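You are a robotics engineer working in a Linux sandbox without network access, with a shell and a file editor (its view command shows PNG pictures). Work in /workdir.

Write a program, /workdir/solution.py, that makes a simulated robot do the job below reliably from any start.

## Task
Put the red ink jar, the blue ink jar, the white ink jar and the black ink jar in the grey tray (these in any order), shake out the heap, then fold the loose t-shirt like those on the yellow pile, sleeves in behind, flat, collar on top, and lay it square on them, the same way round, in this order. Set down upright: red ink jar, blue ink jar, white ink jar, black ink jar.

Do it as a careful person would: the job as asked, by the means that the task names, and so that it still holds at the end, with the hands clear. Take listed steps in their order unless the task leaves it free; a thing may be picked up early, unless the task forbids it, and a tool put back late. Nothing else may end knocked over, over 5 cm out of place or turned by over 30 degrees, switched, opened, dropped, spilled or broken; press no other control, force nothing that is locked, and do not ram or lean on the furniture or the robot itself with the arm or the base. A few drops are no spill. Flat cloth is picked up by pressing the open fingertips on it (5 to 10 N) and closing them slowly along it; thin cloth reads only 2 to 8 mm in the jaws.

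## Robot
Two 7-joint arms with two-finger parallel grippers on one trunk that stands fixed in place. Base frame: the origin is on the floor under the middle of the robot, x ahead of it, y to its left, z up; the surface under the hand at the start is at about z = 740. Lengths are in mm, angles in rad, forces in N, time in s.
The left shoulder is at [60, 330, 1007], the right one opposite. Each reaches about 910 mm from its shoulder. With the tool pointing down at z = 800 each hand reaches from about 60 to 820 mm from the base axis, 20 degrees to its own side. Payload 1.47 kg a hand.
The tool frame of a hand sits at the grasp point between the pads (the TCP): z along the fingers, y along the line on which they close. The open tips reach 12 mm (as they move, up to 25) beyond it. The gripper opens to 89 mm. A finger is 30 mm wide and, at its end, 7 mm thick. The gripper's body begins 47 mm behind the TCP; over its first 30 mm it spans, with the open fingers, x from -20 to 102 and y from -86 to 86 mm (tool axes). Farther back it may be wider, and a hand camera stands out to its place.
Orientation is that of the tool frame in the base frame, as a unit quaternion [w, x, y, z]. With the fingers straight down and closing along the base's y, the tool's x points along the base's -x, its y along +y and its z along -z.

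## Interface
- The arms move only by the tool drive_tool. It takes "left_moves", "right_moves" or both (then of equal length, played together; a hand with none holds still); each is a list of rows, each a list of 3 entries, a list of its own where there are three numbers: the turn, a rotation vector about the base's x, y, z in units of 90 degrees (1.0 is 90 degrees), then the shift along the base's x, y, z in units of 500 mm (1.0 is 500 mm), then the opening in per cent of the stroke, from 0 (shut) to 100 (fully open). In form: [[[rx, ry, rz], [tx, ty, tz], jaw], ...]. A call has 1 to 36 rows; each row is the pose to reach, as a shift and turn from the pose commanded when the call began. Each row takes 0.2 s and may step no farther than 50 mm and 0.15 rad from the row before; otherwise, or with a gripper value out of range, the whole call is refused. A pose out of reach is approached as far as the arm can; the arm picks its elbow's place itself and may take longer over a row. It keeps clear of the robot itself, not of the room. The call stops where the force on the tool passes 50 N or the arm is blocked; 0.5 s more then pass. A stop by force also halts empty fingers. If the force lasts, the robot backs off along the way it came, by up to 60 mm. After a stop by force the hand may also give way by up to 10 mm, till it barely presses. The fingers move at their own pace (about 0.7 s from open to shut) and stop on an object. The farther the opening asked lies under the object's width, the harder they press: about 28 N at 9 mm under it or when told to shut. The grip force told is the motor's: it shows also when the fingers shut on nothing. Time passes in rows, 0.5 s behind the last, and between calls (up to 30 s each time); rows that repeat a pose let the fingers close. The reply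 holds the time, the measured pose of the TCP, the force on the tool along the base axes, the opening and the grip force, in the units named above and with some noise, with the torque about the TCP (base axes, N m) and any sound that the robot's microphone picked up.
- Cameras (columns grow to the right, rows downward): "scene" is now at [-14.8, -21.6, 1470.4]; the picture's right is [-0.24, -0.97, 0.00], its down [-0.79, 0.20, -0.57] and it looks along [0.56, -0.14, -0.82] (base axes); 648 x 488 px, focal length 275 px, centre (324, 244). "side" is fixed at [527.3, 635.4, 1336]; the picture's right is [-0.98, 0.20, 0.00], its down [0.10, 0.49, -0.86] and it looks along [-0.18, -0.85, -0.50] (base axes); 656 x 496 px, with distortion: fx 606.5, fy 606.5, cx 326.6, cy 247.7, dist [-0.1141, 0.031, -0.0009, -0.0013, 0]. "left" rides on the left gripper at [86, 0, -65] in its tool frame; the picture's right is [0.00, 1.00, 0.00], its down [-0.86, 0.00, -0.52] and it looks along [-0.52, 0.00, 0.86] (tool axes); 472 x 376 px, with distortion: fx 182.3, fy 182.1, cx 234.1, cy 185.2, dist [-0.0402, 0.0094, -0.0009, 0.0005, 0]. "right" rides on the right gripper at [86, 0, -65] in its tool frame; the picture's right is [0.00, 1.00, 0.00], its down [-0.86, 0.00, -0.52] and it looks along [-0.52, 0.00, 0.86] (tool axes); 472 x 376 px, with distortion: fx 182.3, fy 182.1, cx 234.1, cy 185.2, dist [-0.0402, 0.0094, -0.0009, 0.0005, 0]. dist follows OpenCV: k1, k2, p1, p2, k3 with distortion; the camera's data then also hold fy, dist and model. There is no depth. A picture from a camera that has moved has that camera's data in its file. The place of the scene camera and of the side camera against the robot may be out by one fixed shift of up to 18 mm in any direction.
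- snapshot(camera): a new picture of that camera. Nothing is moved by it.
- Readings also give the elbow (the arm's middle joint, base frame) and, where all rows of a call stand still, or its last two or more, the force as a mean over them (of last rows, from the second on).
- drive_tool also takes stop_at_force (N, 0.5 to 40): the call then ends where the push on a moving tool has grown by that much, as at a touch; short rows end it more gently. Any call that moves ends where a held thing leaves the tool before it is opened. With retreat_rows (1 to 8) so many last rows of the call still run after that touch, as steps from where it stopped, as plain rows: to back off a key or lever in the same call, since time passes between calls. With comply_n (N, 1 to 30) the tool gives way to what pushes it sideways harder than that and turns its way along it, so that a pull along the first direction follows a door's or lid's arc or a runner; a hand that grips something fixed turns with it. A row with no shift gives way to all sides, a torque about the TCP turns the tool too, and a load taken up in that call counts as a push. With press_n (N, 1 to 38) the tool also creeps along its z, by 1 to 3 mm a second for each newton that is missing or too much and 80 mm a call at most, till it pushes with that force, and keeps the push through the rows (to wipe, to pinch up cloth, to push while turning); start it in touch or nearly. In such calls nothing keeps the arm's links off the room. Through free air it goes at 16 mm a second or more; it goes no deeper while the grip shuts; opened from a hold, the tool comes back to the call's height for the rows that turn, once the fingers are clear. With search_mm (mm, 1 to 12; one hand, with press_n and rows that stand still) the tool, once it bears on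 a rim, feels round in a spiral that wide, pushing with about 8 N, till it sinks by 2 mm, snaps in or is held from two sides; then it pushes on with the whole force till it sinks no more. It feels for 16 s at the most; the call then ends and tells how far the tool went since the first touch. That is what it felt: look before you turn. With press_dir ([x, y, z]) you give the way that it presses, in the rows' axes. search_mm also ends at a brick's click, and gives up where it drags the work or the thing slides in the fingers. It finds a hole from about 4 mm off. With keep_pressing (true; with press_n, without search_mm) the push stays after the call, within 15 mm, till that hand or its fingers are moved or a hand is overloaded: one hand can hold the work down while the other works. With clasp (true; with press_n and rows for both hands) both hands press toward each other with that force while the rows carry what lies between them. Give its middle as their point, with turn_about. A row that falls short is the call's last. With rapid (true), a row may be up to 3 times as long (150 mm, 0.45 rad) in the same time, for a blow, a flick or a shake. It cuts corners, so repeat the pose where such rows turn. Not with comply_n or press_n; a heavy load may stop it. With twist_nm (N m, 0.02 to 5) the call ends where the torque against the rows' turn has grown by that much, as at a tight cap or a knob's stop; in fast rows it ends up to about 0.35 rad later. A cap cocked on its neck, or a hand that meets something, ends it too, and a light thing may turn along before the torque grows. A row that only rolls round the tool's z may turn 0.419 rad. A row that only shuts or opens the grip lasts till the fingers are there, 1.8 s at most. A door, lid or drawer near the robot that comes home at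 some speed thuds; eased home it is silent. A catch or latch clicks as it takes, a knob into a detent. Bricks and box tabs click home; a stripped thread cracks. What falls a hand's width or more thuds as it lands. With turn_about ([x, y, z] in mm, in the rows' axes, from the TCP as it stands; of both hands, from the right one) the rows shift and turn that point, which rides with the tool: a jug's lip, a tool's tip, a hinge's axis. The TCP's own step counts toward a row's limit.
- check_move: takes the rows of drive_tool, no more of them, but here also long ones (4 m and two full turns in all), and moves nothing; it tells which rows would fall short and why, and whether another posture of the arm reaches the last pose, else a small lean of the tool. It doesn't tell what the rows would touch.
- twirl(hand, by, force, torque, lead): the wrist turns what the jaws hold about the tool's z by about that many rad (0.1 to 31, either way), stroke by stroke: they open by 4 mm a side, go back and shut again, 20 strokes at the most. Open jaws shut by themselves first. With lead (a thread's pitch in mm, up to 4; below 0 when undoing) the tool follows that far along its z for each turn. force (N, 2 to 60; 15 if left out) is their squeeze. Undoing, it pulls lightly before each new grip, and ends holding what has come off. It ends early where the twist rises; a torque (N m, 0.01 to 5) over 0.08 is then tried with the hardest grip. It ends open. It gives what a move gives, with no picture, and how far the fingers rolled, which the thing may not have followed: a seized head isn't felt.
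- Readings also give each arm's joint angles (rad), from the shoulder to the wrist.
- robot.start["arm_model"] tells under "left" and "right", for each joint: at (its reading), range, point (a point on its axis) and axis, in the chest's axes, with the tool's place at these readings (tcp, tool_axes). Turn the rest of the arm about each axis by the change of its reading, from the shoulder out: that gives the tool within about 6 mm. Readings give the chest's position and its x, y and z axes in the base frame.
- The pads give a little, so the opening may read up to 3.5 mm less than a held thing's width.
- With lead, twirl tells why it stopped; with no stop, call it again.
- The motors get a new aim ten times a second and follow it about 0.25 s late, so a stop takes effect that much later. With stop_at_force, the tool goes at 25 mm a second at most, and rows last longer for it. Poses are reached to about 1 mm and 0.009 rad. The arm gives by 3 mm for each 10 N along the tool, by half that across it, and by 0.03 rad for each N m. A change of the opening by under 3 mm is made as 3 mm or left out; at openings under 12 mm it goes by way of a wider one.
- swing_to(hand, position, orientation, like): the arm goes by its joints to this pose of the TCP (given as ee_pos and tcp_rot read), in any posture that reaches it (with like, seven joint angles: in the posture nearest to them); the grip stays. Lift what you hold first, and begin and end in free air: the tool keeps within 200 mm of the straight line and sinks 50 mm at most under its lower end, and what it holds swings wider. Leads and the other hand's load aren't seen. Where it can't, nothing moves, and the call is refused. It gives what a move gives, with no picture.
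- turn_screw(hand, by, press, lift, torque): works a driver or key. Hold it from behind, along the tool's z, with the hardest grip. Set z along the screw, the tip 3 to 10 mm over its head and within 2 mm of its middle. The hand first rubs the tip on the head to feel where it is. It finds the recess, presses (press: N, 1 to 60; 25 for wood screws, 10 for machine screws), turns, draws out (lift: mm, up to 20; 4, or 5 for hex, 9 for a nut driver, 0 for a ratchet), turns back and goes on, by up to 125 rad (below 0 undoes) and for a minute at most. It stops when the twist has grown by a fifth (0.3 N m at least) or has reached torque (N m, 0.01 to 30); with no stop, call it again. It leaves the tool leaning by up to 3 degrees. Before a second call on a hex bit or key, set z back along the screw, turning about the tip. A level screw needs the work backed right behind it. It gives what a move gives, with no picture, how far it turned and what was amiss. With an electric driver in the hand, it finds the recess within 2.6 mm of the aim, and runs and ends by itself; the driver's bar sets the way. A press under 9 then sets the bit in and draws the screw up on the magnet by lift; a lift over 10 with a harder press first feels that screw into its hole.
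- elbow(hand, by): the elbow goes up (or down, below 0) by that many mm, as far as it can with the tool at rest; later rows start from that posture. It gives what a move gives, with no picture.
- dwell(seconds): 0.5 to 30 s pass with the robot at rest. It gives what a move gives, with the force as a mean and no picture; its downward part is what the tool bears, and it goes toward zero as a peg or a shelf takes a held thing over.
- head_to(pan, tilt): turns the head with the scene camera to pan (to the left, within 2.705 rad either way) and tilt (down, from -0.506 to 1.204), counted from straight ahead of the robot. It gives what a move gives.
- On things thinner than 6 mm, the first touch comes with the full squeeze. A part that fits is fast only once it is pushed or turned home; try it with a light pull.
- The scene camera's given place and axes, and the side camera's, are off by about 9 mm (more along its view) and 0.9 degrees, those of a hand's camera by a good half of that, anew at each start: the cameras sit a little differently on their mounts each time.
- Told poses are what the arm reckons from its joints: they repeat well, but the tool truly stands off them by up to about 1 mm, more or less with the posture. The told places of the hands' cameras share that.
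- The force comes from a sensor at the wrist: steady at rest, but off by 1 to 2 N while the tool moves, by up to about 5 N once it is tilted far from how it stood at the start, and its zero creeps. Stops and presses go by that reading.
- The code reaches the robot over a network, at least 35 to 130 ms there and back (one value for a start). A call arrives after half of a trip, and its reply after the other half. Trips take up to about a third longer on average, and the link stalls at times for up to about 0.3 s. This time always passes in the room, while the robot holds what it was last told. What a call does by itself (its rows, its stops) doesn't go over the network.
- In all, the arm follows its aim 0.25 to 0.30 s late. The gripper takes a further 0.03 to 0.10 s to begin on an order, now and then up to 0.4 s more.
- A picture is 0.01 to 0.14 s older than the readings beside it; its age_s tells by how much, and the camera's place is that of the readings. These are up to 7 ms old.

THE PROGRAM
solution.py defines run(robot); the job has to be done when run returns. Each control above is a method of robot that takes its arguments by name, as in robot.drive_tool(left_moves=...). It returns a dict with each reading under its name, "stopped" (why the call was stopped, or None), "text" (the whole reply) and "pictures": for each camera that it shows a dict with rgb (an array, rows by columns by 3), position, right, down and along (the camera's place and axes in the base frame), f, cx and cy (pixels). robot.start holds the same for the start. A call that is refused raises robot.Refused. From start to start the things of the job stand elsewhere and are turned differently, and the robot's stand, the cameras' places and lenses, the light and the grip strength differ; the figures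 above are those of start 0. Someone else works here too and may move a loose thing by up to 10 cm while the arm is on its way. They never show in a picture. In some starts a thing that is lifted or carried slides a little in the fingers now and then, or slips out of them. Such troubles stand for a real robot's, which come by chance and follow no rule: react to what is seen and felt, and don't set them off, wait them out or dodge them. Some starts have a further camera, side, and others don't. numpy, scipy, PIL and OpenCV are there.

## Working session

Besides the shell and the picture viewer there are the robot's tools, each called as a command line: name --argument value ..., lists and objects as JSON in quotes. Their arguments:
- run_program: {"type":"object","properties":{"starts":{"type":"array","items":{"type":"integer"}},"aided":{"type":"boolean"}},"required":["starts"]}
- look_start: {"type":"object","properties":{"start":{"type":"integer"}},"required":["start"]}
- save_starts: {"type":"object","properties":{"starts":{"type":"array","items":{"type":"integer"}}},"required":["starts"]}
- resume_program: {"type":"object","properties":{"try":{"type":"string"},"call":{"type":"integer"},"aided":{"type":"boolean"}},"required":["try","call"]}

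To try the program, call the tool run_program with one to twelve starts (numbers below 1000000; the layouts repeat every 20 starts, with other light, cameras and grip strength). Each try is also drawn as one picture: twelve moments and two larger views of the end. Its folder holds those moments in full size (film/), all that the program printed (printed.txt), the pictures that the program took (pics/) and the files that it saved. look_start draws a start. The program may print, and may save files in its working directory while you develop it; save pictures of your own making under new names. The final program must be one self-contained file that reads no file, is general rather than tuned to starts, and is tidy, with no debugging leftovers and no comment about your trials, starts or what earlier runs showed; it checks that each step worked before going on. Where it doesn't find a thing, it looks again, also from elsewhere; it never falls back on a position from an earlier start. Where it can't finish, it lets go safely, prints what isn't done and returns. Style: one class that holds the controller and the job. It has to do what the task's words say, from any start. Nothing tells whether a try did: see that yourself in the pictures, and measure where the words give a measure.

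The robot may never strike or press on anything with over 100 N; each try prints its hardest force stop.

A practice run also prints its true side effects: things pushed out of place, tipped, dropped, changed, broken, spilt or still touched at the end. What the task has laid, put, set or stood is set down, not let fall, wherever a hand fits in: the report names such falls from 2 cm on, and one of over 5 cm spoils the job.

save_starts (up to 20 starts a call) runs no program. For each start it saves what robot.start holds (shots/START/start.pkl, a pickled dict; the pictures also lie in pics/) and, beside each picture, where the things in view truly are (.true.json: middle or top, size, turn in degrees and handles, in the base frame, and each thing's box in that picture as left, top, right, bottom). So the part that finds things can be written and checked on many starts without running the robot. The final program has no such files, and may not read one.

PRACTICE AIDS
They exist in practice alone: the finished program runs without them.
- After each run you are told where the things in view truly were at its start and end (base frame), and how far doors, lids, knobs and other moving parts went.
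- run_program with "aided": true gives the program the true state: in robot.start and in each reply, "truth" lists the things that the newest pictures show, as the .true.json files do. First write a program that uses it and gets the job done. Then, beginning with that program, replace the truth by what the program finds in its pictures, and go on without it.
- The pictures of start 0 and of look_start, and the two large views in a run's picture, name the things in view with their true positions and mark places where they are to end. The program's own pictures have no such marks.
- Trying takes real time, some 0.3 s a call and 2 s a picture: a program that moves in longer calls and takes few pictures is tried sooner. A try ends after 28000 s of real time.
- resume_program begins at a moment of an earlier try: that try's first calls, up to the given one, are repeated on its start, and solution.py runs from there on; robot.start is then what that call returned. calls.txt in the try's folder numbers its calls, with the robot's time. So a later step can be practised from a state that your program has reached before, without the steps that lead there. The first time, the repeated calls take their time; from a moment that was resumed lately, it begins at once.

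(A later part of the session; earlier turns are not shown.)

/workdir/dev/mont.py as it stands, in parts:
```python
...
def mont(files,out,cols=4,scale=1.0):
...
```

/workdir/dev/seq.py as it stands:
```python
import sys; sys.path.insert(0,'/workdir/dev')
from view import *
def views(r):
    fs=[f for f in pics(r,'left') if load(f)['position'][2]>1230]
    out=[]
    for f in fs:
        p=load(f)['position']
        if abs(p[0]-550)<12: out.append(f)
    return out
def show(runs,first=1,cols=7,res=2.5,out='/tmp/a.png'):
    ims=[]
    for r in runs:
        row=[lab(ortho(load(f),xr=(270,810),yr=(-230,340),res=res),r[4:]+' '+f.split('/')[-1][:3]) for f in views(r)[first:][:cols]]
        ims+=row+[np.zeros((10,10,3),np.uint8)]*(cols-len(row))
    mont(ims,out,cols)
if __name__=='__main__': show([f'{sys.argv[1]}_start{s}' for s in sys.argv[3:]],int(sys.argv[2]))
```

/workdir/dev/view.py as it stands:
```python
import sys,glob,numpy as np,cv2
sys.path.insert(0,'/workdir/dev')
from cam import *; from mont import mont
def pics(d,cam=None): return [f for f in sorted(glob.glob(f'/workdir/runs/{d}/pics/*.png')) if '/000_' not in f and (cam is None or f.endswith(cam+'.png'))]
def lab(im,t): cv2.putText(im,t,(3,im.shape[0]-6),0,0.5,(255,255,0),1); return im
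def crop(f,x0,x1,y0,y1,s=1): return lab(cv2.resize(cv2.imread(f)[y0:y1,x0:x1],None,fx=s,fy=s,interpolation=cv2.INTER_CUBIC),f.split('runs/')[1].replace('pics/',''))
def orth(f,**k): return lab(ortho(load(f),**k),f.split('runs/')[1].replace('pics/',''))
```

View /tmp/a.png

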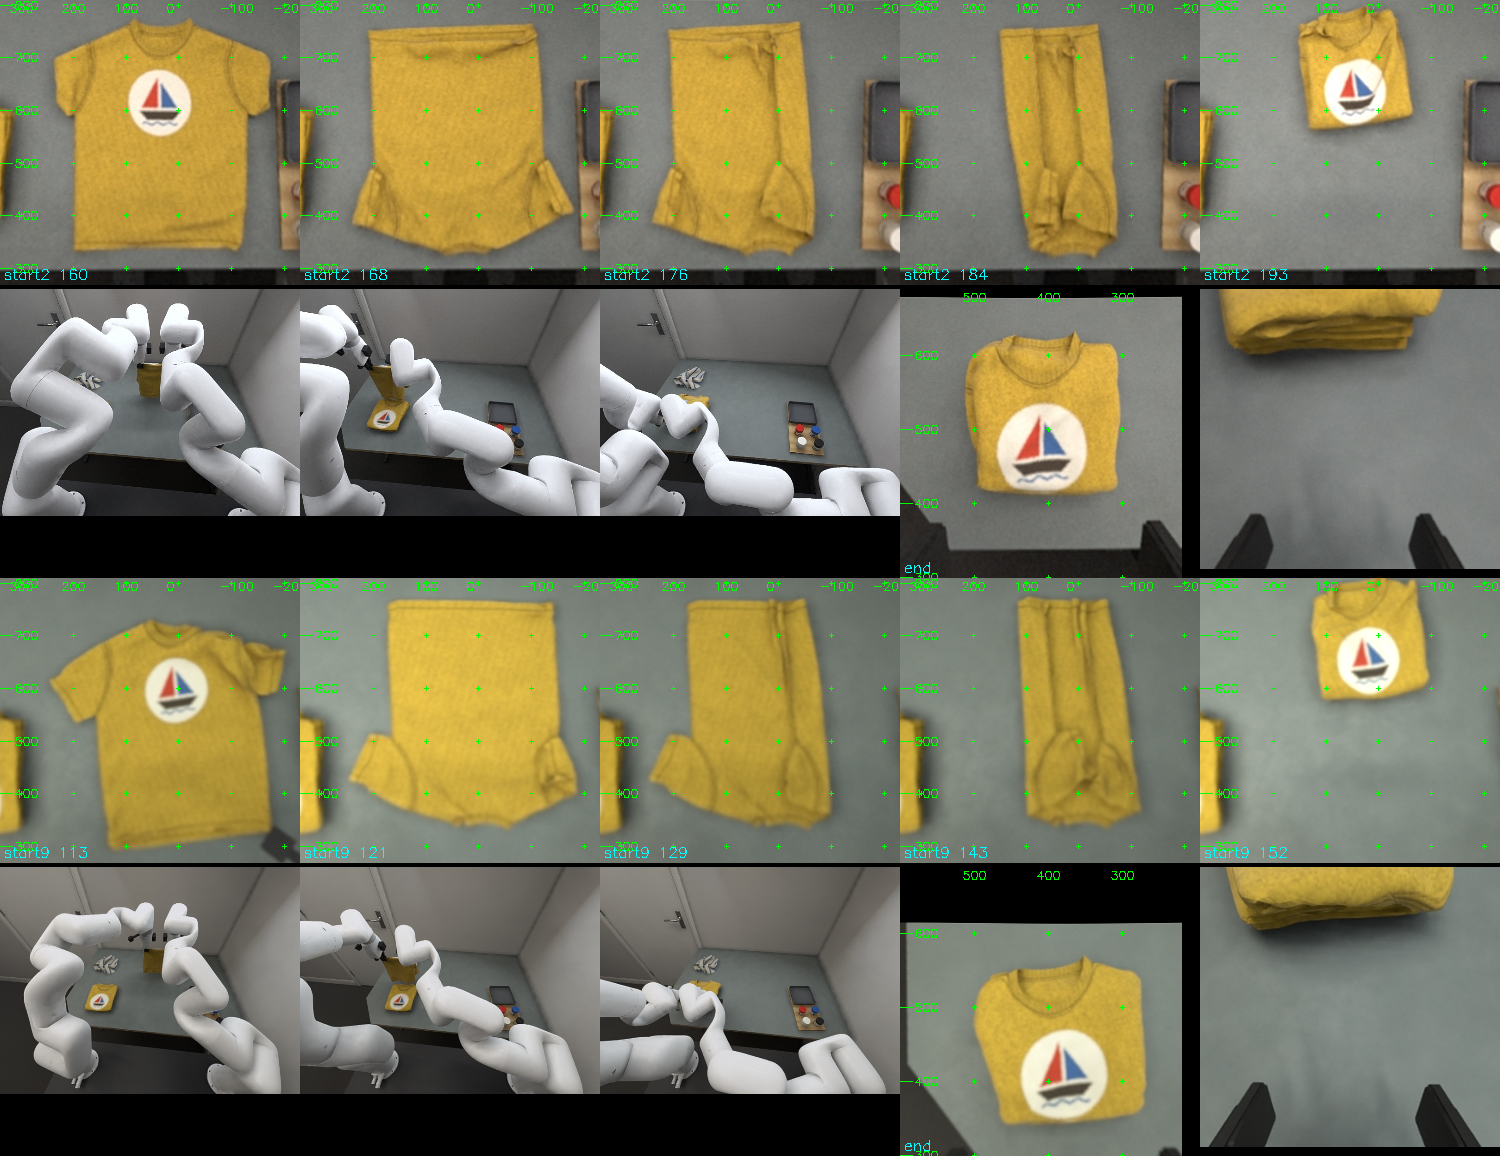

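```bash
cd /workdir; grep -h "\] laid\|\] half" runs/010_start2/log.txt runs/010_start9/log.txt | sed -e "s/'//g; s/\.0\([],} ]\)/\1/g; s/, /,/g" | cut -c1-640; python - <<'E'
import sys; sys.path.insert(0,'dev')
from seq import *
ims=[]
for r in ('010_start2','010_start9'):
    sd=pics(r,'side'); print(sd)
    for f in sd[:3]:
        ims.append(cv2.imread(f)[130:496,0:500])
mont(ims,'/tmp/a.png',3)
E
```

```text
[312.8 w2445] half True {centre: [679.5,46.1],ahead: [0.994,0.11],width: 188.9,length: 206.6} {centre: [665,45,755],corners: [[566,128,755],[588,-58,754],[774,-38,742],[761,148,742]],top_z: 782,own_corners: [[762,86,754],[750,16,746],[683,2,758],[584,106,757]],lies_open: 0.28,neck: [782,68,746]}
[332.6 w2621] laid True {area: 39630.4,centre: [522.6,406.7],ahead: [1,0.003],width: 204.2,length: 205.7} {centre: [512,405,797],corners: [[425,497,797],[418,313,797],[611,310,793],[609,490,789]],top_z: 822,own_corners: [[613,432,790],[588,377,793],[525,370,804],[445,479,791]],lies_open: 0.28,neck: [625,409,783]} {centre: [521,403,750],size: [189,229,21],yaw: -95,tilt: 0,foot_top_z: [738,762]}
[222.2 w1790] half True {centre: [693.9,17.4],ahead: [0.996,0.089],width: 197.7,length: 213.1} {centre: [679,15,754],corners: [[579,100,755],[599,-87,752],[796,-68,759],[766,119,742]],top_z: 786,own_corners: [[772,70,752],[768,-5,749],[710,19,753],[611,39,752]],lies_open: 0.29,neck: [799,40,748]}
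[243.2 w1966] laid True {area: 43506,centre: [455.6,379.5],ahead: [0.996,0.093],width: 220.3,length: 207} {centre: [448,377,794],corners: [[345,463,793],[359,280,801],[544,266,773],[547,484,776]],top_z: 818,own_corners: [[553,457,783],[524,359,801],[503,364,796],[422,400,794]],lies_open: 0.31,neck: [557,397,782]} {centre: [443,375,771],size: [189,229,21],yaw: -87,tilt: 0,foot_top_z: [761,782]}
['/workdir/runs/010_start2/pics/185_side.png', '/workdir/runs/010_start2/pics/194_side.png', '/workdir/runs/010_start2/pics/199_side.png', '/workdir/runs/010_start2/pics/202_side.png', '/workdir/runs/010_start2/pics/205_side.png']
['/workdir/runs/010_start9/pics/144_side.png', '/workdir/runs/010_start9/pics/160_side.png', '/workdir/runs/010_start9/pics/166_side.png', '/workdir/runs/010_start9/pics/169_side.png', '/workdir/runs/010_start9/pics/172_side.png']
```

View /tmp/a.png

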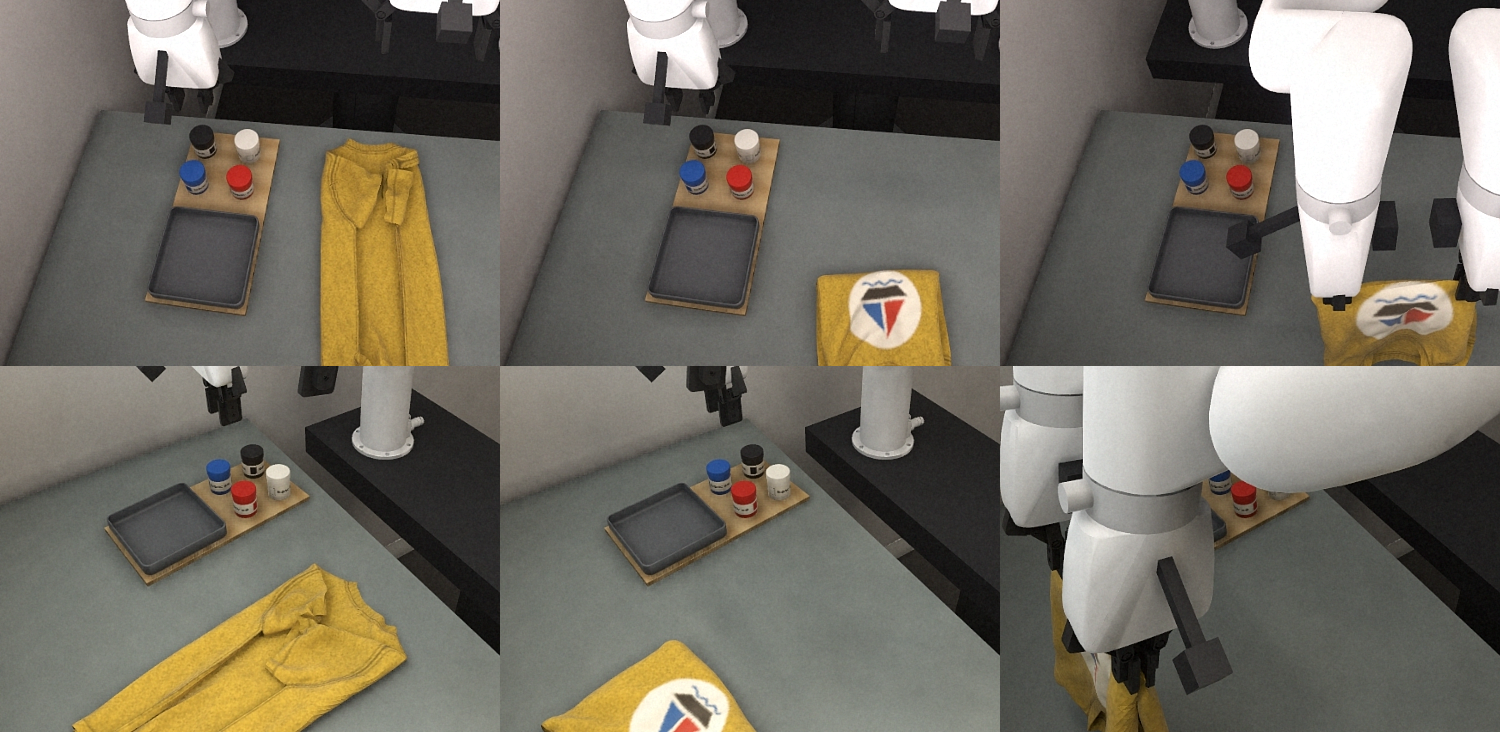

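View /workdir/runs/010_start2/film.png

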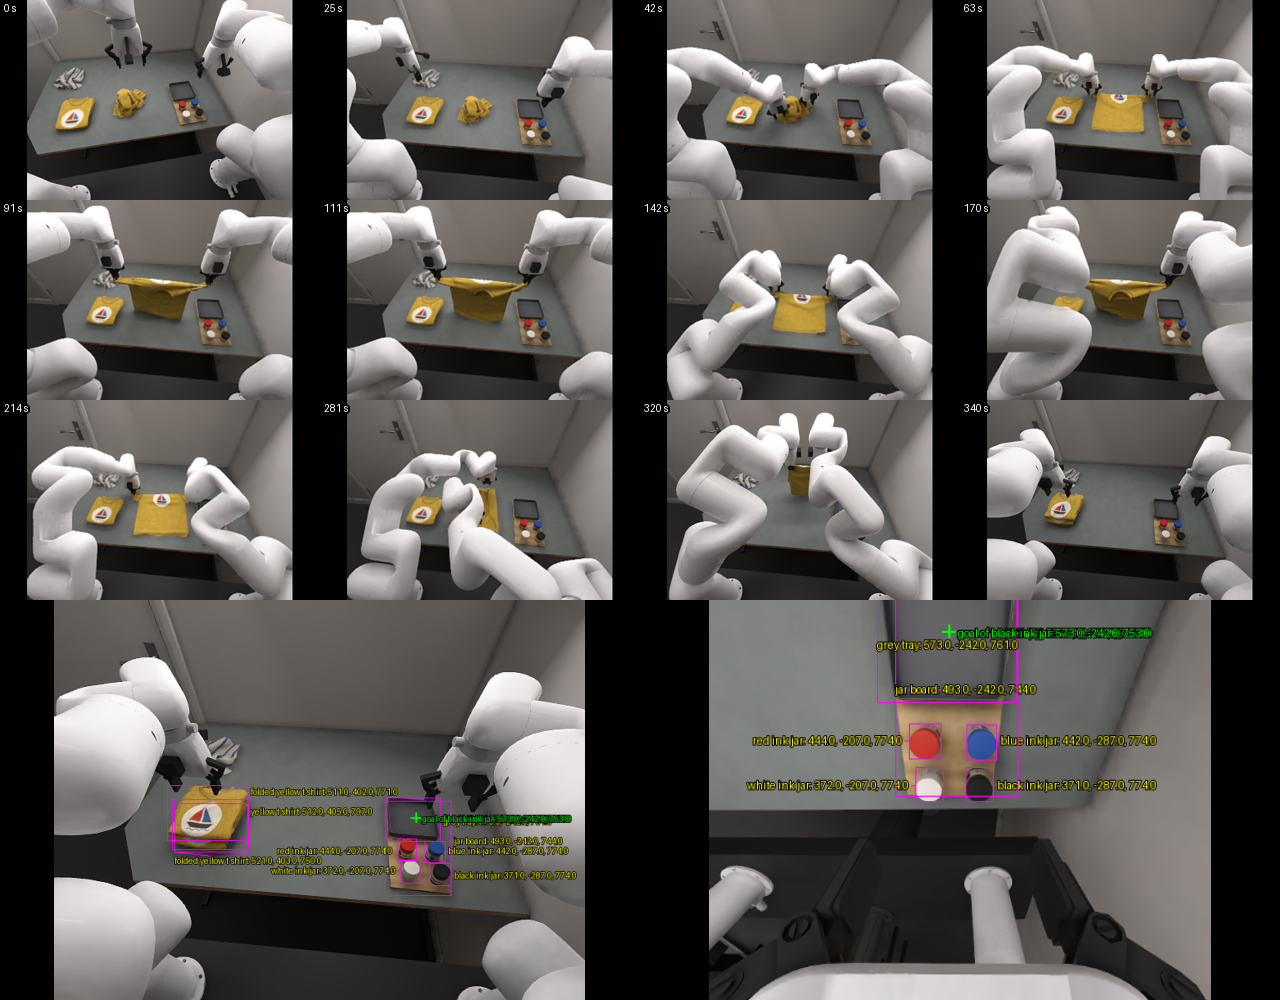

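```bash
cd /workdir; ls; wc -l src/*.py dev/*.py; cat src/a_head.py
```

```text
__pycache__
dev
old
pics
runs
shots
solution.py
src
start0
  193 src/a_head.py
  156 src/b_vision.py
  146 src/c_jars.py
   67 src/d_pile.py
  213 src/e_shake.py
  141 src/f_fold.py
   61 dev/base0.py
  119 dev/base1.py
   30 dev/cam.py
    4 dev/ed.py
   74 dev/exp.py
   45 dev/hook.py
   40 dev/kin.py
   28 dev/mock.py
   13 dev/mont.py
    3 dev/params.py
   16 dev/seq.py
   16 dev/stages.py
   22 dev/t_mock.py
    7 dev/view.py
   34 dev/x.py
 1428 total
"""Put four ink jars in the tray, shake out a t-shirt, fold it and lay it on the pile.

Lengths are in mm and angles in degrees, in the robot's base frame.  A pose is the
array [x, y, z, yaw, lean_x, lean_y, jaw]: the TCP, the turn about the vertical (at 180
the fingers close along y and the camera is on the far side), how far the fingers lean
from straight down toward +x and +y, and the opening.
"""
import cv2
import numpy as np
from scipy.optimize import least_squares
from scipy.spatial.transform import Rotation

HANDS = ("left", "right")
SIDE = {"left": 1, "right": -1}
TABLE_GUESS = 740.0
JAW_OPEN = 89.0
FAST = 140.0
PIXEL = 1.5
SHOULDER = (60.0, 330.0, 1007.0)
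TIP_TO_WRIST = 272.0
WRIST_OFFSET = 76.0
REACH = 632.0

JAR_COLOURS = ("red", "blue", "white", "black")
JAR_RADIUS = 21.0
LID_HEIGHT = 60.0
TRAY_HALF = 75.0
TRAY_FLOOR = 13.0
TRAY_RIM = 34.0
SLOT_OFFSET = 35.0

HEM_WIDTH = (280.0, 350.0)
SHIRT_LENGTH = (400.0, 450.0)


class Job:
    """The controller of both arms, the perception and the steps of the job."""

    def __init__(self, robot):
        self.robot = robot
        self.state = dict(robot.start)
        self.aim = {hand: self.measured(hand, 0.0, JAW_OPEN) for hand in HANDS}
        self.table = dict.fromkeys(HANDS, TABLE_GUESS)
        self.mount = {hand: np.zeros(6) for hand in HANDS}
        self.grip_yaw = dict.fromkeys(HANDS, 180.0)
        self.pile = None
        self.lane = 75.0

    # ------------------------------------------------------------------ geometry

    @staticmethod
    def unit(vector):
        return np.asarray(vector, float) / np.linalg.norm(vector)

    @staticmethod
    def heading(angle):
        return np.array([np.cos(np.radians(angle)), np.sin(np.radians(angle))])

    @staticmethod
    def bearing(vector):
        return np.degrees(np.arctan2(vector[1], vector[0]))

    @staticmethod
    def left_of(vector):
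        return np.array([-vector[1], vector[0]])

    @staticmethod
    def orientation(yaw, lean_x, lean_y):
        lean = Rotation.from_rotvec([lean_y, -lean_x, 0], degrees=True)
        return lean * Rotation.from_euler("yz", [180, yaw], degrees=True)

    @staticmethod
    def tip_length(jaw):
        """How far the fingertips reach beyond the TCP at an opening."""
        return np.interp(jaw, [0, 15, 30, 45, 60, 75, 89], [25.2, 25.7, 25.4, 24.1, 21.4, 17.6, 12.7])

    def yaw_along(self, direction, near):
        """The yaw nearest to `near` at which the fingers close along a direction."""
        return near + (self.bearing(direction) - near + 180) % 180 - 90

    @staticmethod
    def pose(x, y, z, yaw=180.0, lean=(0, 0), jaw=0.0):
        return np.array([x, y, z, yaw, *lean, jaw], float)

    def tips_at(self, hand, xy, height, yaw, lean=(0, 0), jaw=0.0):
        """The pose with the fingertips over xy and their lowest corner at a height over the table."""
        axes = self.orientation(yaw, *lean).as_matrix()
        reach = axes[:, 2] * self.tip_length(jaw)
        corner = abs(axes[2, 0]) * 13 + abs(axes[2, 1]) * (jaw / 2 + 5)
        return self.pose(*(xy - reach[:2]), self.table[hand] + height + corner - reach[2], yaw, lean, jaw)

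    def tips(self, hand):
        """Where a hand's fingertips are: their xy, and their lowest corner's height over the table."""
        aim = self.aim[hand]
        offset = aim[:3] - self.tips_at(hand, np.zeros(2), 0, aim[3], aim[4:6], aim[6])[:3]
        return offset[:2], offset[2]

    def reaches(self, hand, xy, height, lean):
        """Whether an arm is long enough to put its fingertips at a place with a lean."""
        fingers = self.orientation(0, *lean).apply([0, 0, 1])
        shoulder = np.multiply(SHOULDER, [1, SIDE[hand], 1])
        wrist = np.array([*xy, self.table[hand] + height]) - TIP_TO_WRIST * fingers - shoulder
        return np.hypot(wrist @ fingers, np.linalg.norm(np.cross(wrist, fingers)) - WRIST_OFFSET) < REACH

    def reach_lean(self, hand, xy, height=0.0, lean=(0, 0), line=None, most=40):
        """A lean, added to as far as the arm needs it to reach a place: along a line, or away from the shoulder."""
        offset = xy - np.multiply(SHOULDER[:2], [1, SIDE[hand]])
        line = self.unit(offset) if line is None else line * np.sign(line @ offset)
        leans = [lean + line * more for more in range(most + 1)]
        return next((each for each in leans if self.reaches(hand, xy, height, each)), leans[-1])

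    def shifted(self, hand, dx=0.0, dy=0.0, dz=0.0, jaw=None):
        pose = self.aim[hand] + [dx, dy, dz, 0, 0, 0, 0]
        if jaw is not None:
            pose[6] = jaw
        return pose

    # -------------------------------------------------------------------- motion

    def measured(self, hand, near_yaw, jaw):
        w, x, y, z = self.state[f"{hand}_tcp_rot"]
        turn = Rotation.from_quat([x, y, z, w])
        fingers = turn.apply([0, 0, 1])
        level = max(np.hypot(*fingers[:2]), 1e-9)
        lean = fingers[:2] / level * np.degrees(np.arctan2(level, -fingers[2]))
        yaw = -(self.orientation(0, *lean).inv() * turn).as_rotvec(degrees=True)[2]
        return self.pose(*self.state[f"{hand}_ee_pos"], near_yaw + (yaw - near_yaw + 180) % 360 - 180, lean, jaw)

    def move(self, paths, step=45.0, **options):
        """Drive the hands together through their lists of poses; True if they got to the end."""
        rapid = step > 50
        turn_step = 22.0 if rapid else 7.5
        tracks = {hand: [self.aim[hand]] for hand in paths}
        for goals in zip(*paths.values()):
            legs = {hand: goal - tracks[hand][-1] for hand, goal in zip(paths, goals)}
            rows = max(max(np.linalg.norm(leg[:3]) / step, np.linalg.norm(leg[3:6]) / turn_step)
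                       for leg in legs.values())
            rows = max(1, int(np.ceil(rows - 1e-6)))
            for hand, leg in legs.items():
                tracks[hand] += list(tracks[hand][-1] + np.outer(np.arange(1, rows + 1) / rows, leg))
        if rapid:
            options["rapid"] = True
        length = len(next(iter(tracks.values())))
        return all(self.play({hand: track[first:first + 36] for hand, track in tracks.items()}, options)
                   for first in range(1, length, 36))

    def play(self, tracks, options):
        moves = {}
        for hand, track in tracks.items():
            undo = self.orientation(*self.aim[hand][3:6]).inv()
            moves[f"{hand}_moves"] = [[((self.orientation(*pose[3:6]) * undo).as_rotvec() / (np.pi / 2)).tolist(),
                                       ((pose[:3] - self.aim[hand][:3]) / 500).tolist(),
                                       float(np.clip(100 * pose[6] / JAW_OPEN, 0, 100))] for pose in track]
        self.state.update(self.robot.drive_tool(**moves, **options))
        now = {hand: self.measured(hand, (self.aim[hand][3] + track[-1][3]) / 2, track[-1][6])
               for hand, track in tracks.items()}
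        arrived = not self.state["stopped"] and all(
            np.linalg.norm(now[hand][:3] - track[-1][:3]) < 13 and np.linalg.norm(now[hand][3:6] - track[-1][3:6]) < 6
            for hand, track in tracks.items())
        for hand, track in tracks.items():
            self.aim[hand] = track[-1].copy() if arrived else now[hand]
        return arrived

    def opening(self, hand):
        return self.state[f"{hand}_opening"]

    def holds_cloth(self, hands):
        return all(self.opening(hand) > 0.6 for hand in hands)

    def rest_pose(self, hand):
        return self.pose(430, 45 + SIDE[hand] * 295, self.table[hand] + 260, jaw=self.aim[hand][6])

    def clear_path(self, hand, goal, height=120):
        """Two poses that take a hand up clear of the things on the table and then to a goal."""
        return [self.shifted(hand, dz=max(0, self.table[hand] + height - self.aim[hand][2])), goal]

    def park(self):
        return self.move({hand: self.clear_path(hand, self.rest_pose(hand)) for hand in HANDS}, FAST)

    def feel_table(self, spots):
        """Touch bare places of the table to learn its height as each arm reckons it."""
        self.move({hand: [self.tips_at(hand, xy, 150, 180), self.tips_at(hand, xy, 22, 180)]
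                   for hand, xy in spots.items()}, FAST)
        for hand in spots:
            self.table[hand] = self.touch(hand, 50) or self.table[hand]

    def touch(self, hand, depth):
        """Lower the shut fingers till they touch and lift them again; the height of what they met, or None."""
        touched = not self.move({hand: [self.shifted(hand, dz=-depth)]}, 3, stop_at_force=3)
        height = self.aim[hand][2] - self.tip_length(0) + 0.1 * self.state[f"{hand}_ft_force"][2]
        self.move({hand: [self.shifted(hand, dz=40)]})
        return height if touched else None
```

```bash
cd /workdir; cat src/b_vision.py src/c_jars.py
```

```text
    # -------------------------------------------------------------------- vision

    def snapshot(self, camera):
        reply = self.robot.snapshot(camera=camera)
        self.state.update(reply)
        picture = dict(reply["pictures"][camera], mount=self.mount.get(camera, np.zeros(6)))
        picture["free"] = np.ones(picture["rgb"].shape[:2], np.uint8)
        if camera in HANDS:
            self.mask_gripper(picture, camera)
        return picture

    def mask_gripper(self, picture, hand):
        """Mark the pixels that the hand's own fingers and body may cover."""
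        gap = self.opening(hand) / 2
        tip = self.tip_length(2 * gap) + 6
        parts = [[(x, side * y, z) for x in (-18, 18)
                  for y, z in ((gap - 5, tip), (gap + 13, tip), (gap - 5, -30), (gap + 24, -30))] for side in (1, -1)]
        parts.append([(x, y, z) for x in (-20, 24) for y in (-90, 90) for z in (-30, -50)])
        pose = self.measured(hand, 0, 0)
        for part in parts:
            pixels = self.project(picture, pose[:3] + self.orientation(*pose[3:6]).apply(part))
            cv2.fillConvexPoly(picture["free"], cv2.convexHull(pixels.astype(np.int32)), 0)

    def viewpoint(self, hand, xy, height, yaw=180.0, lean=(0, 0)):
        """The pose that has a hand's camera over xy at a height over the table."""
        offset = self.orientation(yaw, *lean).apply([86, 0, -65])
        return self.pose(*(np.array([*xy, self.table[hand] + height]) - offset), yaw, lean, JAW_OPEN)

    def look_from(self, hand, pose):
        """Take a picture from a pose, with the other hand out of the way."""
        self.move({each: self.clear_path(each, pose if each == hand else self.rest_pose(each)) for each in HANDS}, FAST)
        self.move({hand: [pose]})
        return self.snapshot(hand)

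    @staticmethod
    def camera_frame(picture):
        """A camera's place and axes (as rows), with the correction of its mount."""
        axes = np.array([picture["right"], picture["down"], picture["along"]], float)
        shift, turn = picture["mount"][:3], picture["mount"][3:]
        return picture["position"] + shift @ axes, Rotation.from_rotvec(turn, degrees=True).as_matrix() @ axes

    def project(self, picture, points):
        place, axes = self.camera_frame(picture)
        local = (points - place) @ axes.T
        depth = np.maximum(local[..., 2], 1e-3)
        x, y = np.clip(local[..., 0] / depth, -3, 3), np.clip(local[..., 1] / depth, -3, 3)
        k1, k2, p1, p2, k3 = picture.get("dist", np.zeros(5))
        r2 = x * x + y * y
        gain = 1 + r2 * (k1 + r2 * (k2 + r2 * k3))
        x, y = x * gain + 2 * p1 * x * y + p2 * (r2 + 2 * x * x), y * gain + p1 * (r2 + 2 * y * y) + 2 * p2 * x * y
        return np.stack([picture["f"] * x + picture["cx"], picture.get("fy", picture["f"]) * y + picture["cy"]], -1)

    def top_view(self, picture, z, centre, half):
        """Resample a picture on a level plane.  Returns the colours, scaled so that the table's grey is 1,
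        where they are valid, and the base xy of each cell; columns run along x and rows along y."""
        ticks = np.arange(-half, half + PIXEL / 2, PIXEL)
        xy = np.stack(np.meshgrid(centre[0] + ticks, centre[1] + ticks), -1)
        pixels = self.project(picture, np.dstack([xy, np.full(xy.shape[:2], z)])).astype(np.float32)
        valid = cv2.remap(picture["free"], pixels, None, cv2.INTER_NEAREST) > 0
        rgb = cv2.remap(np.asarray(picture["rgb"], np.float32), pixels, None, cv2.INTER_LINEAR,
                        borderMode=cv2.BORDER_REPLICATE)
        rgb = cv2.GaussianBlur(rgb, (0, 0), 0.8)
        greyish = valid & (np.ptp(rgb, axis=-1) < 0.33 * rgb.max(-1)) & (rgb.max(-1) > 70)
        return rgb / (np.median(rgb[greyish], 0) if greyish.any() else 120), valid, xy

    @staticmethod
    def disc(radius):
        size = 2 * int(round(radius / PIXEL)) + 1
        return cv2.getStructuringElement(cv2.MORPH_ELLIPSE, (size, size))

    @staticmethod
    def colour_masks(rgb):
        """Where a top view is yellow, red, blue, white or black."""
        red, green, blue = np.moveaxis(rgb, -1, 0)
        high, low = rgb.max(-1), rgb.min(-1)
        return {
            "yellow": (green - blue > 0.41 * green + 0.03) & (green > 0.58 * red) & (red > 0.95 * green),
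            "red": (red > 1.7 * green + 0.06) & (red > 1.5 * blue + 0.06),
            "blue": (blue > 1.25 * red + 0.04) & (blue > 1.06 * green),
            "white": (low > 1.3) & (high - low < 0.25 * high),
            "black": (high < 0.8) & (high - low < 0.35 * high + 0.03),
        }

    def cloth_pieces(self, picture, z, centre, half, leave_out=None):
        """The pieces of yellow cloth in a picture, largest first, each with its outline and its print."""
        rgb, valid, xy = self.top_view(picture, z, centre, half)
        masks = self.colour_masks(rgb)
        cloth = (masks["yellow"] & valid).astype(np.uint8)
        if leave_out is not None:
            cv2.fillConvexPoly(cloth, np.round((leave_out - xy[0, 0]) / PIXEL).astype(np.int32), 0)
        cloth = cv2.morphologyEx(cloth, cv2.MORPH_OPEN, self.disc(4))
        printed = (masks["white"] | masks["red"] | masks["blue"]) & valid
        printed &= cv2.morphologyEx(cloth, cv2.MORPH_CLOSE, self.disc(70)) > 0
        cloth = cv2.morphologyEx(cloth | printed, cv2.MORPH_CLOSE, self.disc(3))
        pieces = []
        for contour in cv2.findContours(cloth, cv2.RETR_EXTERNAL, cv2.CHAIN_APPROX_NONE)[0]:
            area = cv2.contourArea(contour, oriented=True) * PIXEL ** 2
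            if abs(area) < 8000:
                continue
            inside = cv2.drawContours(np.zeros_like(cloth), [contour], 0, 1, cv2.FILLED) > 0
            cells = contour[::1 if area > 0 else -1, 0]
            piece = {"outline": xy[cells[:, 1], cells[:, 0]], "area": abs(area), "centre": xy[inside].mean(0),
                     "cut": not valid[cv2.dilate(inside.astype(np.uint8), self.disc(3)) > 0].all(),
                     "print": xy[inside & printed]}
            for colour in ("red", "blue"):
                piece[colour] = xy[inside & masks[colour]]
            pieces.append(piece)
        return sorted(pieces, key=lambda piece: -piece["area"])

    def calibrate(self, hand, centre, z, find_marks):
        """Correct a hand camera's mount from several views of two marks that lie at a known height near a place."""
        self.mount[hand] = np.zeros(6)
        pictures, pixels, points = [], [], None
        for yaw, offset, height, lean in ((90, (-60, -50), 200, (0, -12)), (135, (130, -40), 270, (0, 0)),
                                          (180, (-40, 110), 230, (22, 0)), (225, (150, 20), 280, (0, 0)),
                                          (270, (-40, 100), 210, (0, -5))):
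            pose = self.viewpoint(hand, centre + offset, z - self.table[hand] + height, yaw, lean)
            picture = self.look_from(hand, pose)
            marks = find_marks(picture)
            if marks is not None:
                points = np.c_[marks, [z, z]]
                pictures.append(picture)
                pixels.append(self.project(picture, points))
        if len(pictures) < 4:
            return False

        def misfit(values):
            mount, marks = values[:6], np.c_[values[6:10].reshape(2, 2), [values[10]] * 2]
            errors = [self.project(dict(picture, mount=mount), marks) - seen for picture, seen in zip(pictures, pixels)]
            return np.r_[np.ravel(errors) / 0.4, mount / [4, 4, 4, 0.4, 0.4, 0.4], (values[10] - z) / 2]

        fit = least_squares(misfit, np.r_[np.zeros(6), points[:, :2].ravel(), z])
        self.log('  calib', hand, len(pictures), round(z, 1), fit.x.round(2), np.abs(fit.fun).max().round(2))
        if np.abs(fit.fun).max() > 6:
            return False
        self.mount[hand] = fit.x[:6]
        return True

    @staticmethod
    def profile(outline, origin, along, across, first, last):
        """For stations every 5 mm along an axis: the station and the outline's least and greatest offset."""
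        stations, offsets = (outline - origin) @ along, (outline - origin) @ across
        rows = []
        for station in np.arange(first, last + 1, 5.0):
            near = offsets[np.abs(stations - station) < 1.5]
            if len(near):
                rows.append([station, near.min(), near.max()])
        return np.array(rows).reshape(-1, 3).T

    @staticmethod
    def fit_line(stations, offsets):
        """Slope and intercept of a line, little swayed by outliers."""
        fit = least_squares(lambda line: line[0] * stations + line[1] - offsets, [0, np.median(offsets)],
                            loss="cauchy", f_scale=2.0)
        return fit.x

    # ---------------------------------------------------------------------- jars

    def find_lids(self, picture, centre, half):
        """The places of the jars' lids in a picture, by colour: discs that stand out on nearly all sides."""
        rgb, valid, xy = self.top_view(picture, self.table["right"] + LID_HEIGHT - 3, centre, half)
        masks = self.colour_masks(rgb)
        red, green, blue = np.moveaxis(np.log(rgb + 15), -1, 0)
        contrasts = {"red": red - green, "blue": blue - red, "white": np.min([red, green, blue], 0),
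                     "black": -np.max([red, green, blue], 0)}
        cells = np.stack(np.meshgrid(*[np.arange(-22, 23) * PIXEL] * 2))
        depth = JAR_RADIUS - np.hypot(*cells)
        sectors = []
        for sector in range(8):
            edge = ((self.bearing(cells) - 45 * sector) % 360 < 45) * depth * np.exp(-depth ** 2 / 24)
            sectors.append(np.where(edge > 0, edge / edge[edge > 0].sum(), -edge / edge[edge < 0].sum()))
        core = self.disc(JAR_RADIUS - 5).astype(np.float32)
        lids = {}
        for colour in JAR_COLOURS:
            sides = np.sort([cv2.filter2D(contrasts[colour], -1, kernel) for kernel in sectors], 0)
            filled = cv2.filter2D((masks[colour] & valid).astype(np.float32), -1, core / core.sum()) > 0.85
            score = sides.mean(0) * (filled & (sides[2] > 0.1))
            if score.max() > 0.18:
                peak = score > 0.93 * score.max()
                peak &= np.linalg.norm(xy - xy.reshape(-1, 2)[score.argmax()], axis=-1) < 8
                lids[colour] = xy[peak].mean(0)
        return lids

    def lid_marks(self, picture, centre):
        lids = self.find_lids(picture, centre, 150)
        return [lids["red"], lids["blue"]] if "red" in lids and "blue" in lids else None

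    def find_tray(self, picture, centre, half):
        """The middle and the turn of the tray: a square rim that is darker than what lies round it."""
        rgb, valid, xy = self.top_view(picture, self.table["right"] + TRAY_RIM, centre, half)
        light = np.log(rgb.max(-1) + 15)
        ticks = np.arange(-76, 77) * PIXEL
        cells = np.stack(np.meshgrid(ticks, ticks), -1)
        seen = cv2.erode(valid.astype(np.uint8), self.disc(TRAY_HALF + 10), borderValue=0) > 0

        def match(angle):
            sides = []
            for quarter in range(4):
                outward = self.heading(angle + 90 * quarter)
                depth = cells @ outward - TRAY_HALF
                band = np.abs(cells @ self.left_of(outward)) < TRAY_HALF - 15
                kernel = band * depth * np.exp(-depth ** 2 / 18)
                sides.append(cv2.filter2D(light, -1, (2 * kernel / np.abs(kernel).sum()).astype(np.float32)))
            score = (np.min(sides, 0) + np.mean(np.minimum(sides, 0.5), 0)) * seen / 2
            best = np.unravel_index(score.argmax(), score.shape)
            return score[best], angle, best

        rough = max(map(match, range(-45, 45, 6)))[1]
        score, angle, best = max(map(match, (rough - 2, rough, rough + 2)))
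        return {"centre": xy[best], "angle": angle} if score > 0.15 else None

    def survey_jars(self, around):
        """Look down on the tray and the jars, from further places while some are not seen."""
        lids, tray = {}, None
        for offset in ((0, 0), (-70, 60), (40, 150), (120, -30), (0, 300)):
            spot = around + offset
            picture = self.look_from("right", self.viewpoint("right", spot + [60, 0], 340, lean=(12, 0)))
            lids = {**self.find_lids(picture, spot, 260), **lids}
            tray = tray or self.find_tray(picture, spot, 260)
            if tray and len(lids) == len(JAR_COLOURS):
                break
        return lids, tray

    def in_tray(self, xy, tray):
        ahead = self.heading(tray["angle"])
        offset = xy - tray["centre"]
        return max(abs(offset @ ahead), abs(offset @ self.left_of(ahead))) < TRAY_HALF - JAR_RADIUS + 6

    def free_slots(self, tray, lids):
        """The corners of the tray that have room for a jar, each kept as far as may be from the jars there."""
        ahead = self.heading(tray["angle"])
        aside = self.left_of(ahead)
        slots = [tray["centre"] + SLOT_OFFSET * (a * ahead + b * aside) for a in (1, -1) for b in (1, -1)]
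        return [slot for slot in slots
                if all(np.linalg.norm(slot - xy) > 2 * JAR_RADIUS + 8 for xy in lids.values() if self.in_tray(xy, tray))]

    def grasp_yaw(self, neighbours):
        """The yaw at which the open fingers keep farthest from neighbours, given as offsets from the jar."""
        def room(yaw):
            across, closing = self.heading(yaw), self.heading(yaw + 90)
            gaps = [np.hypot(max(abs(offset @ across) - 15, 0), max(abs(offset @ closing) - 48, 0)) - JAR_RADIUS
                    for offset in neighbours]
            return min(gaps + [22]) - 0.01 * abs(yaw - 180)
        return max(range(110, 251, 5), key=room)

    def carry_jar(self, colour, lids, slot):
        """Take a jar by its top, carry it low to a slot of the tray and set it down by touch."""
        hand, xy = "right", lids[colour]
        others = [place for name, place in lids.items() if name != colour]
        yaw = self.grasp_yaw([place - end for place in others for end in (xy, slot)])
        grip = TRAY_RIM + 1
        self.move({hand: [self.tips_at(hand, xy, LID_HEIGHT + 45, yaw, jaw=66)] * 2}, FAST)
        seen = self.find_lids(self.snapshot(hand), xy, 60).get(colour)
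        if seen is None or np.linalg.norm(seen - xy) > 15:
            return False
        xy = seen
        down = [self.tips_at(hand, xy, height, yaw, jaw=66) for height in (LID_HEIGHT + 12, grip + 3)]
        if not self.move({hand: down}, 20):
            return False
        self.move({hand: [self.shifted(hand, jaw=2 * JAR_RADIUS - 12)]})
        if abs(self.opening(hand) - 2 * JAR_RADIUS) > 7:
            self.move({hand: [self.shifted(hand, jaw=66)]})
            return False
        way = slot - xy
        in_the_way = any(np.linalg.norm(xy + way * np.clip((place - xy) @ way / (way @ way), 0, 1) - place) < 52
                         for place in others)
        lift = LID_HEIGHT + 10 if in_the_way else TRAY_RIM + 2
        path = [self.shifted(hand, dz=lift), self.shifted(hand, *way, lift), self.shifted(hand, *way, 16)]
        carried = self.move({hand: path}, 30) and self.opening(hand) > 2 * JAR_RADIUS - 7
        if self.opening(hand) > 2 * JAR_RADIUS - 7:
            self.move({hand: [self.shifted(hand, dz=self.tips_at(hand, slot, grip - 12, yaw)[2] - self.aim[hand][2])]},
                      3, stop_at_force=3)
        self.move({hand: [self.shifted(hand, jaw=58)]})
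        self.move({hand: [self.shifted(hand, dz=45)]})
        return carried

    def put_jars_in_tray(self):
        around = np.array([490.0, -250.0])
        for _ in range(2):
            lids, _ = self.survey_jars(around)
            if "red" in lids and "blue" in lids:
                centre = (lids["red"] + lids["blue"]) / 2
                if self.calibrate("right", centre, self.table["right"] + LID_HEIGHT - 3,
                                  lambda picture: self.lid_marks(picture, centre)):
                    break
        for _ in range(12):
            lids, tray = self.survey_jars(around)
            if tray is None:
                return False
            waiting = [colour for colour, xy in lids.items() if not self.in_tray(xy, tray)]
            slots = self.free_slots(tray, lids)
            if not waiting or not slots:
                return not waiting and len(lids) == len(JAR_COLOURS)
            around = np.mean([tray["centre"], *lids.values()], 0)
            colour = min(waiting, key=lambda name: np.linalg.norm(lids[name] - tray["centre"]))
            outward = self.unit(tray["centre"] - np.mean([lids[name] for name in waiting], 0))
            farthest = max(slot @ outward for slot in slots)
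            slot = min((slot for slot in slots if slot @ outward > farthest - 35),
                       key=lambda slot: np.linalg.norm(slot - lids[colour]))
            self.carry_jar(colour, lids, slot)
        return False
```

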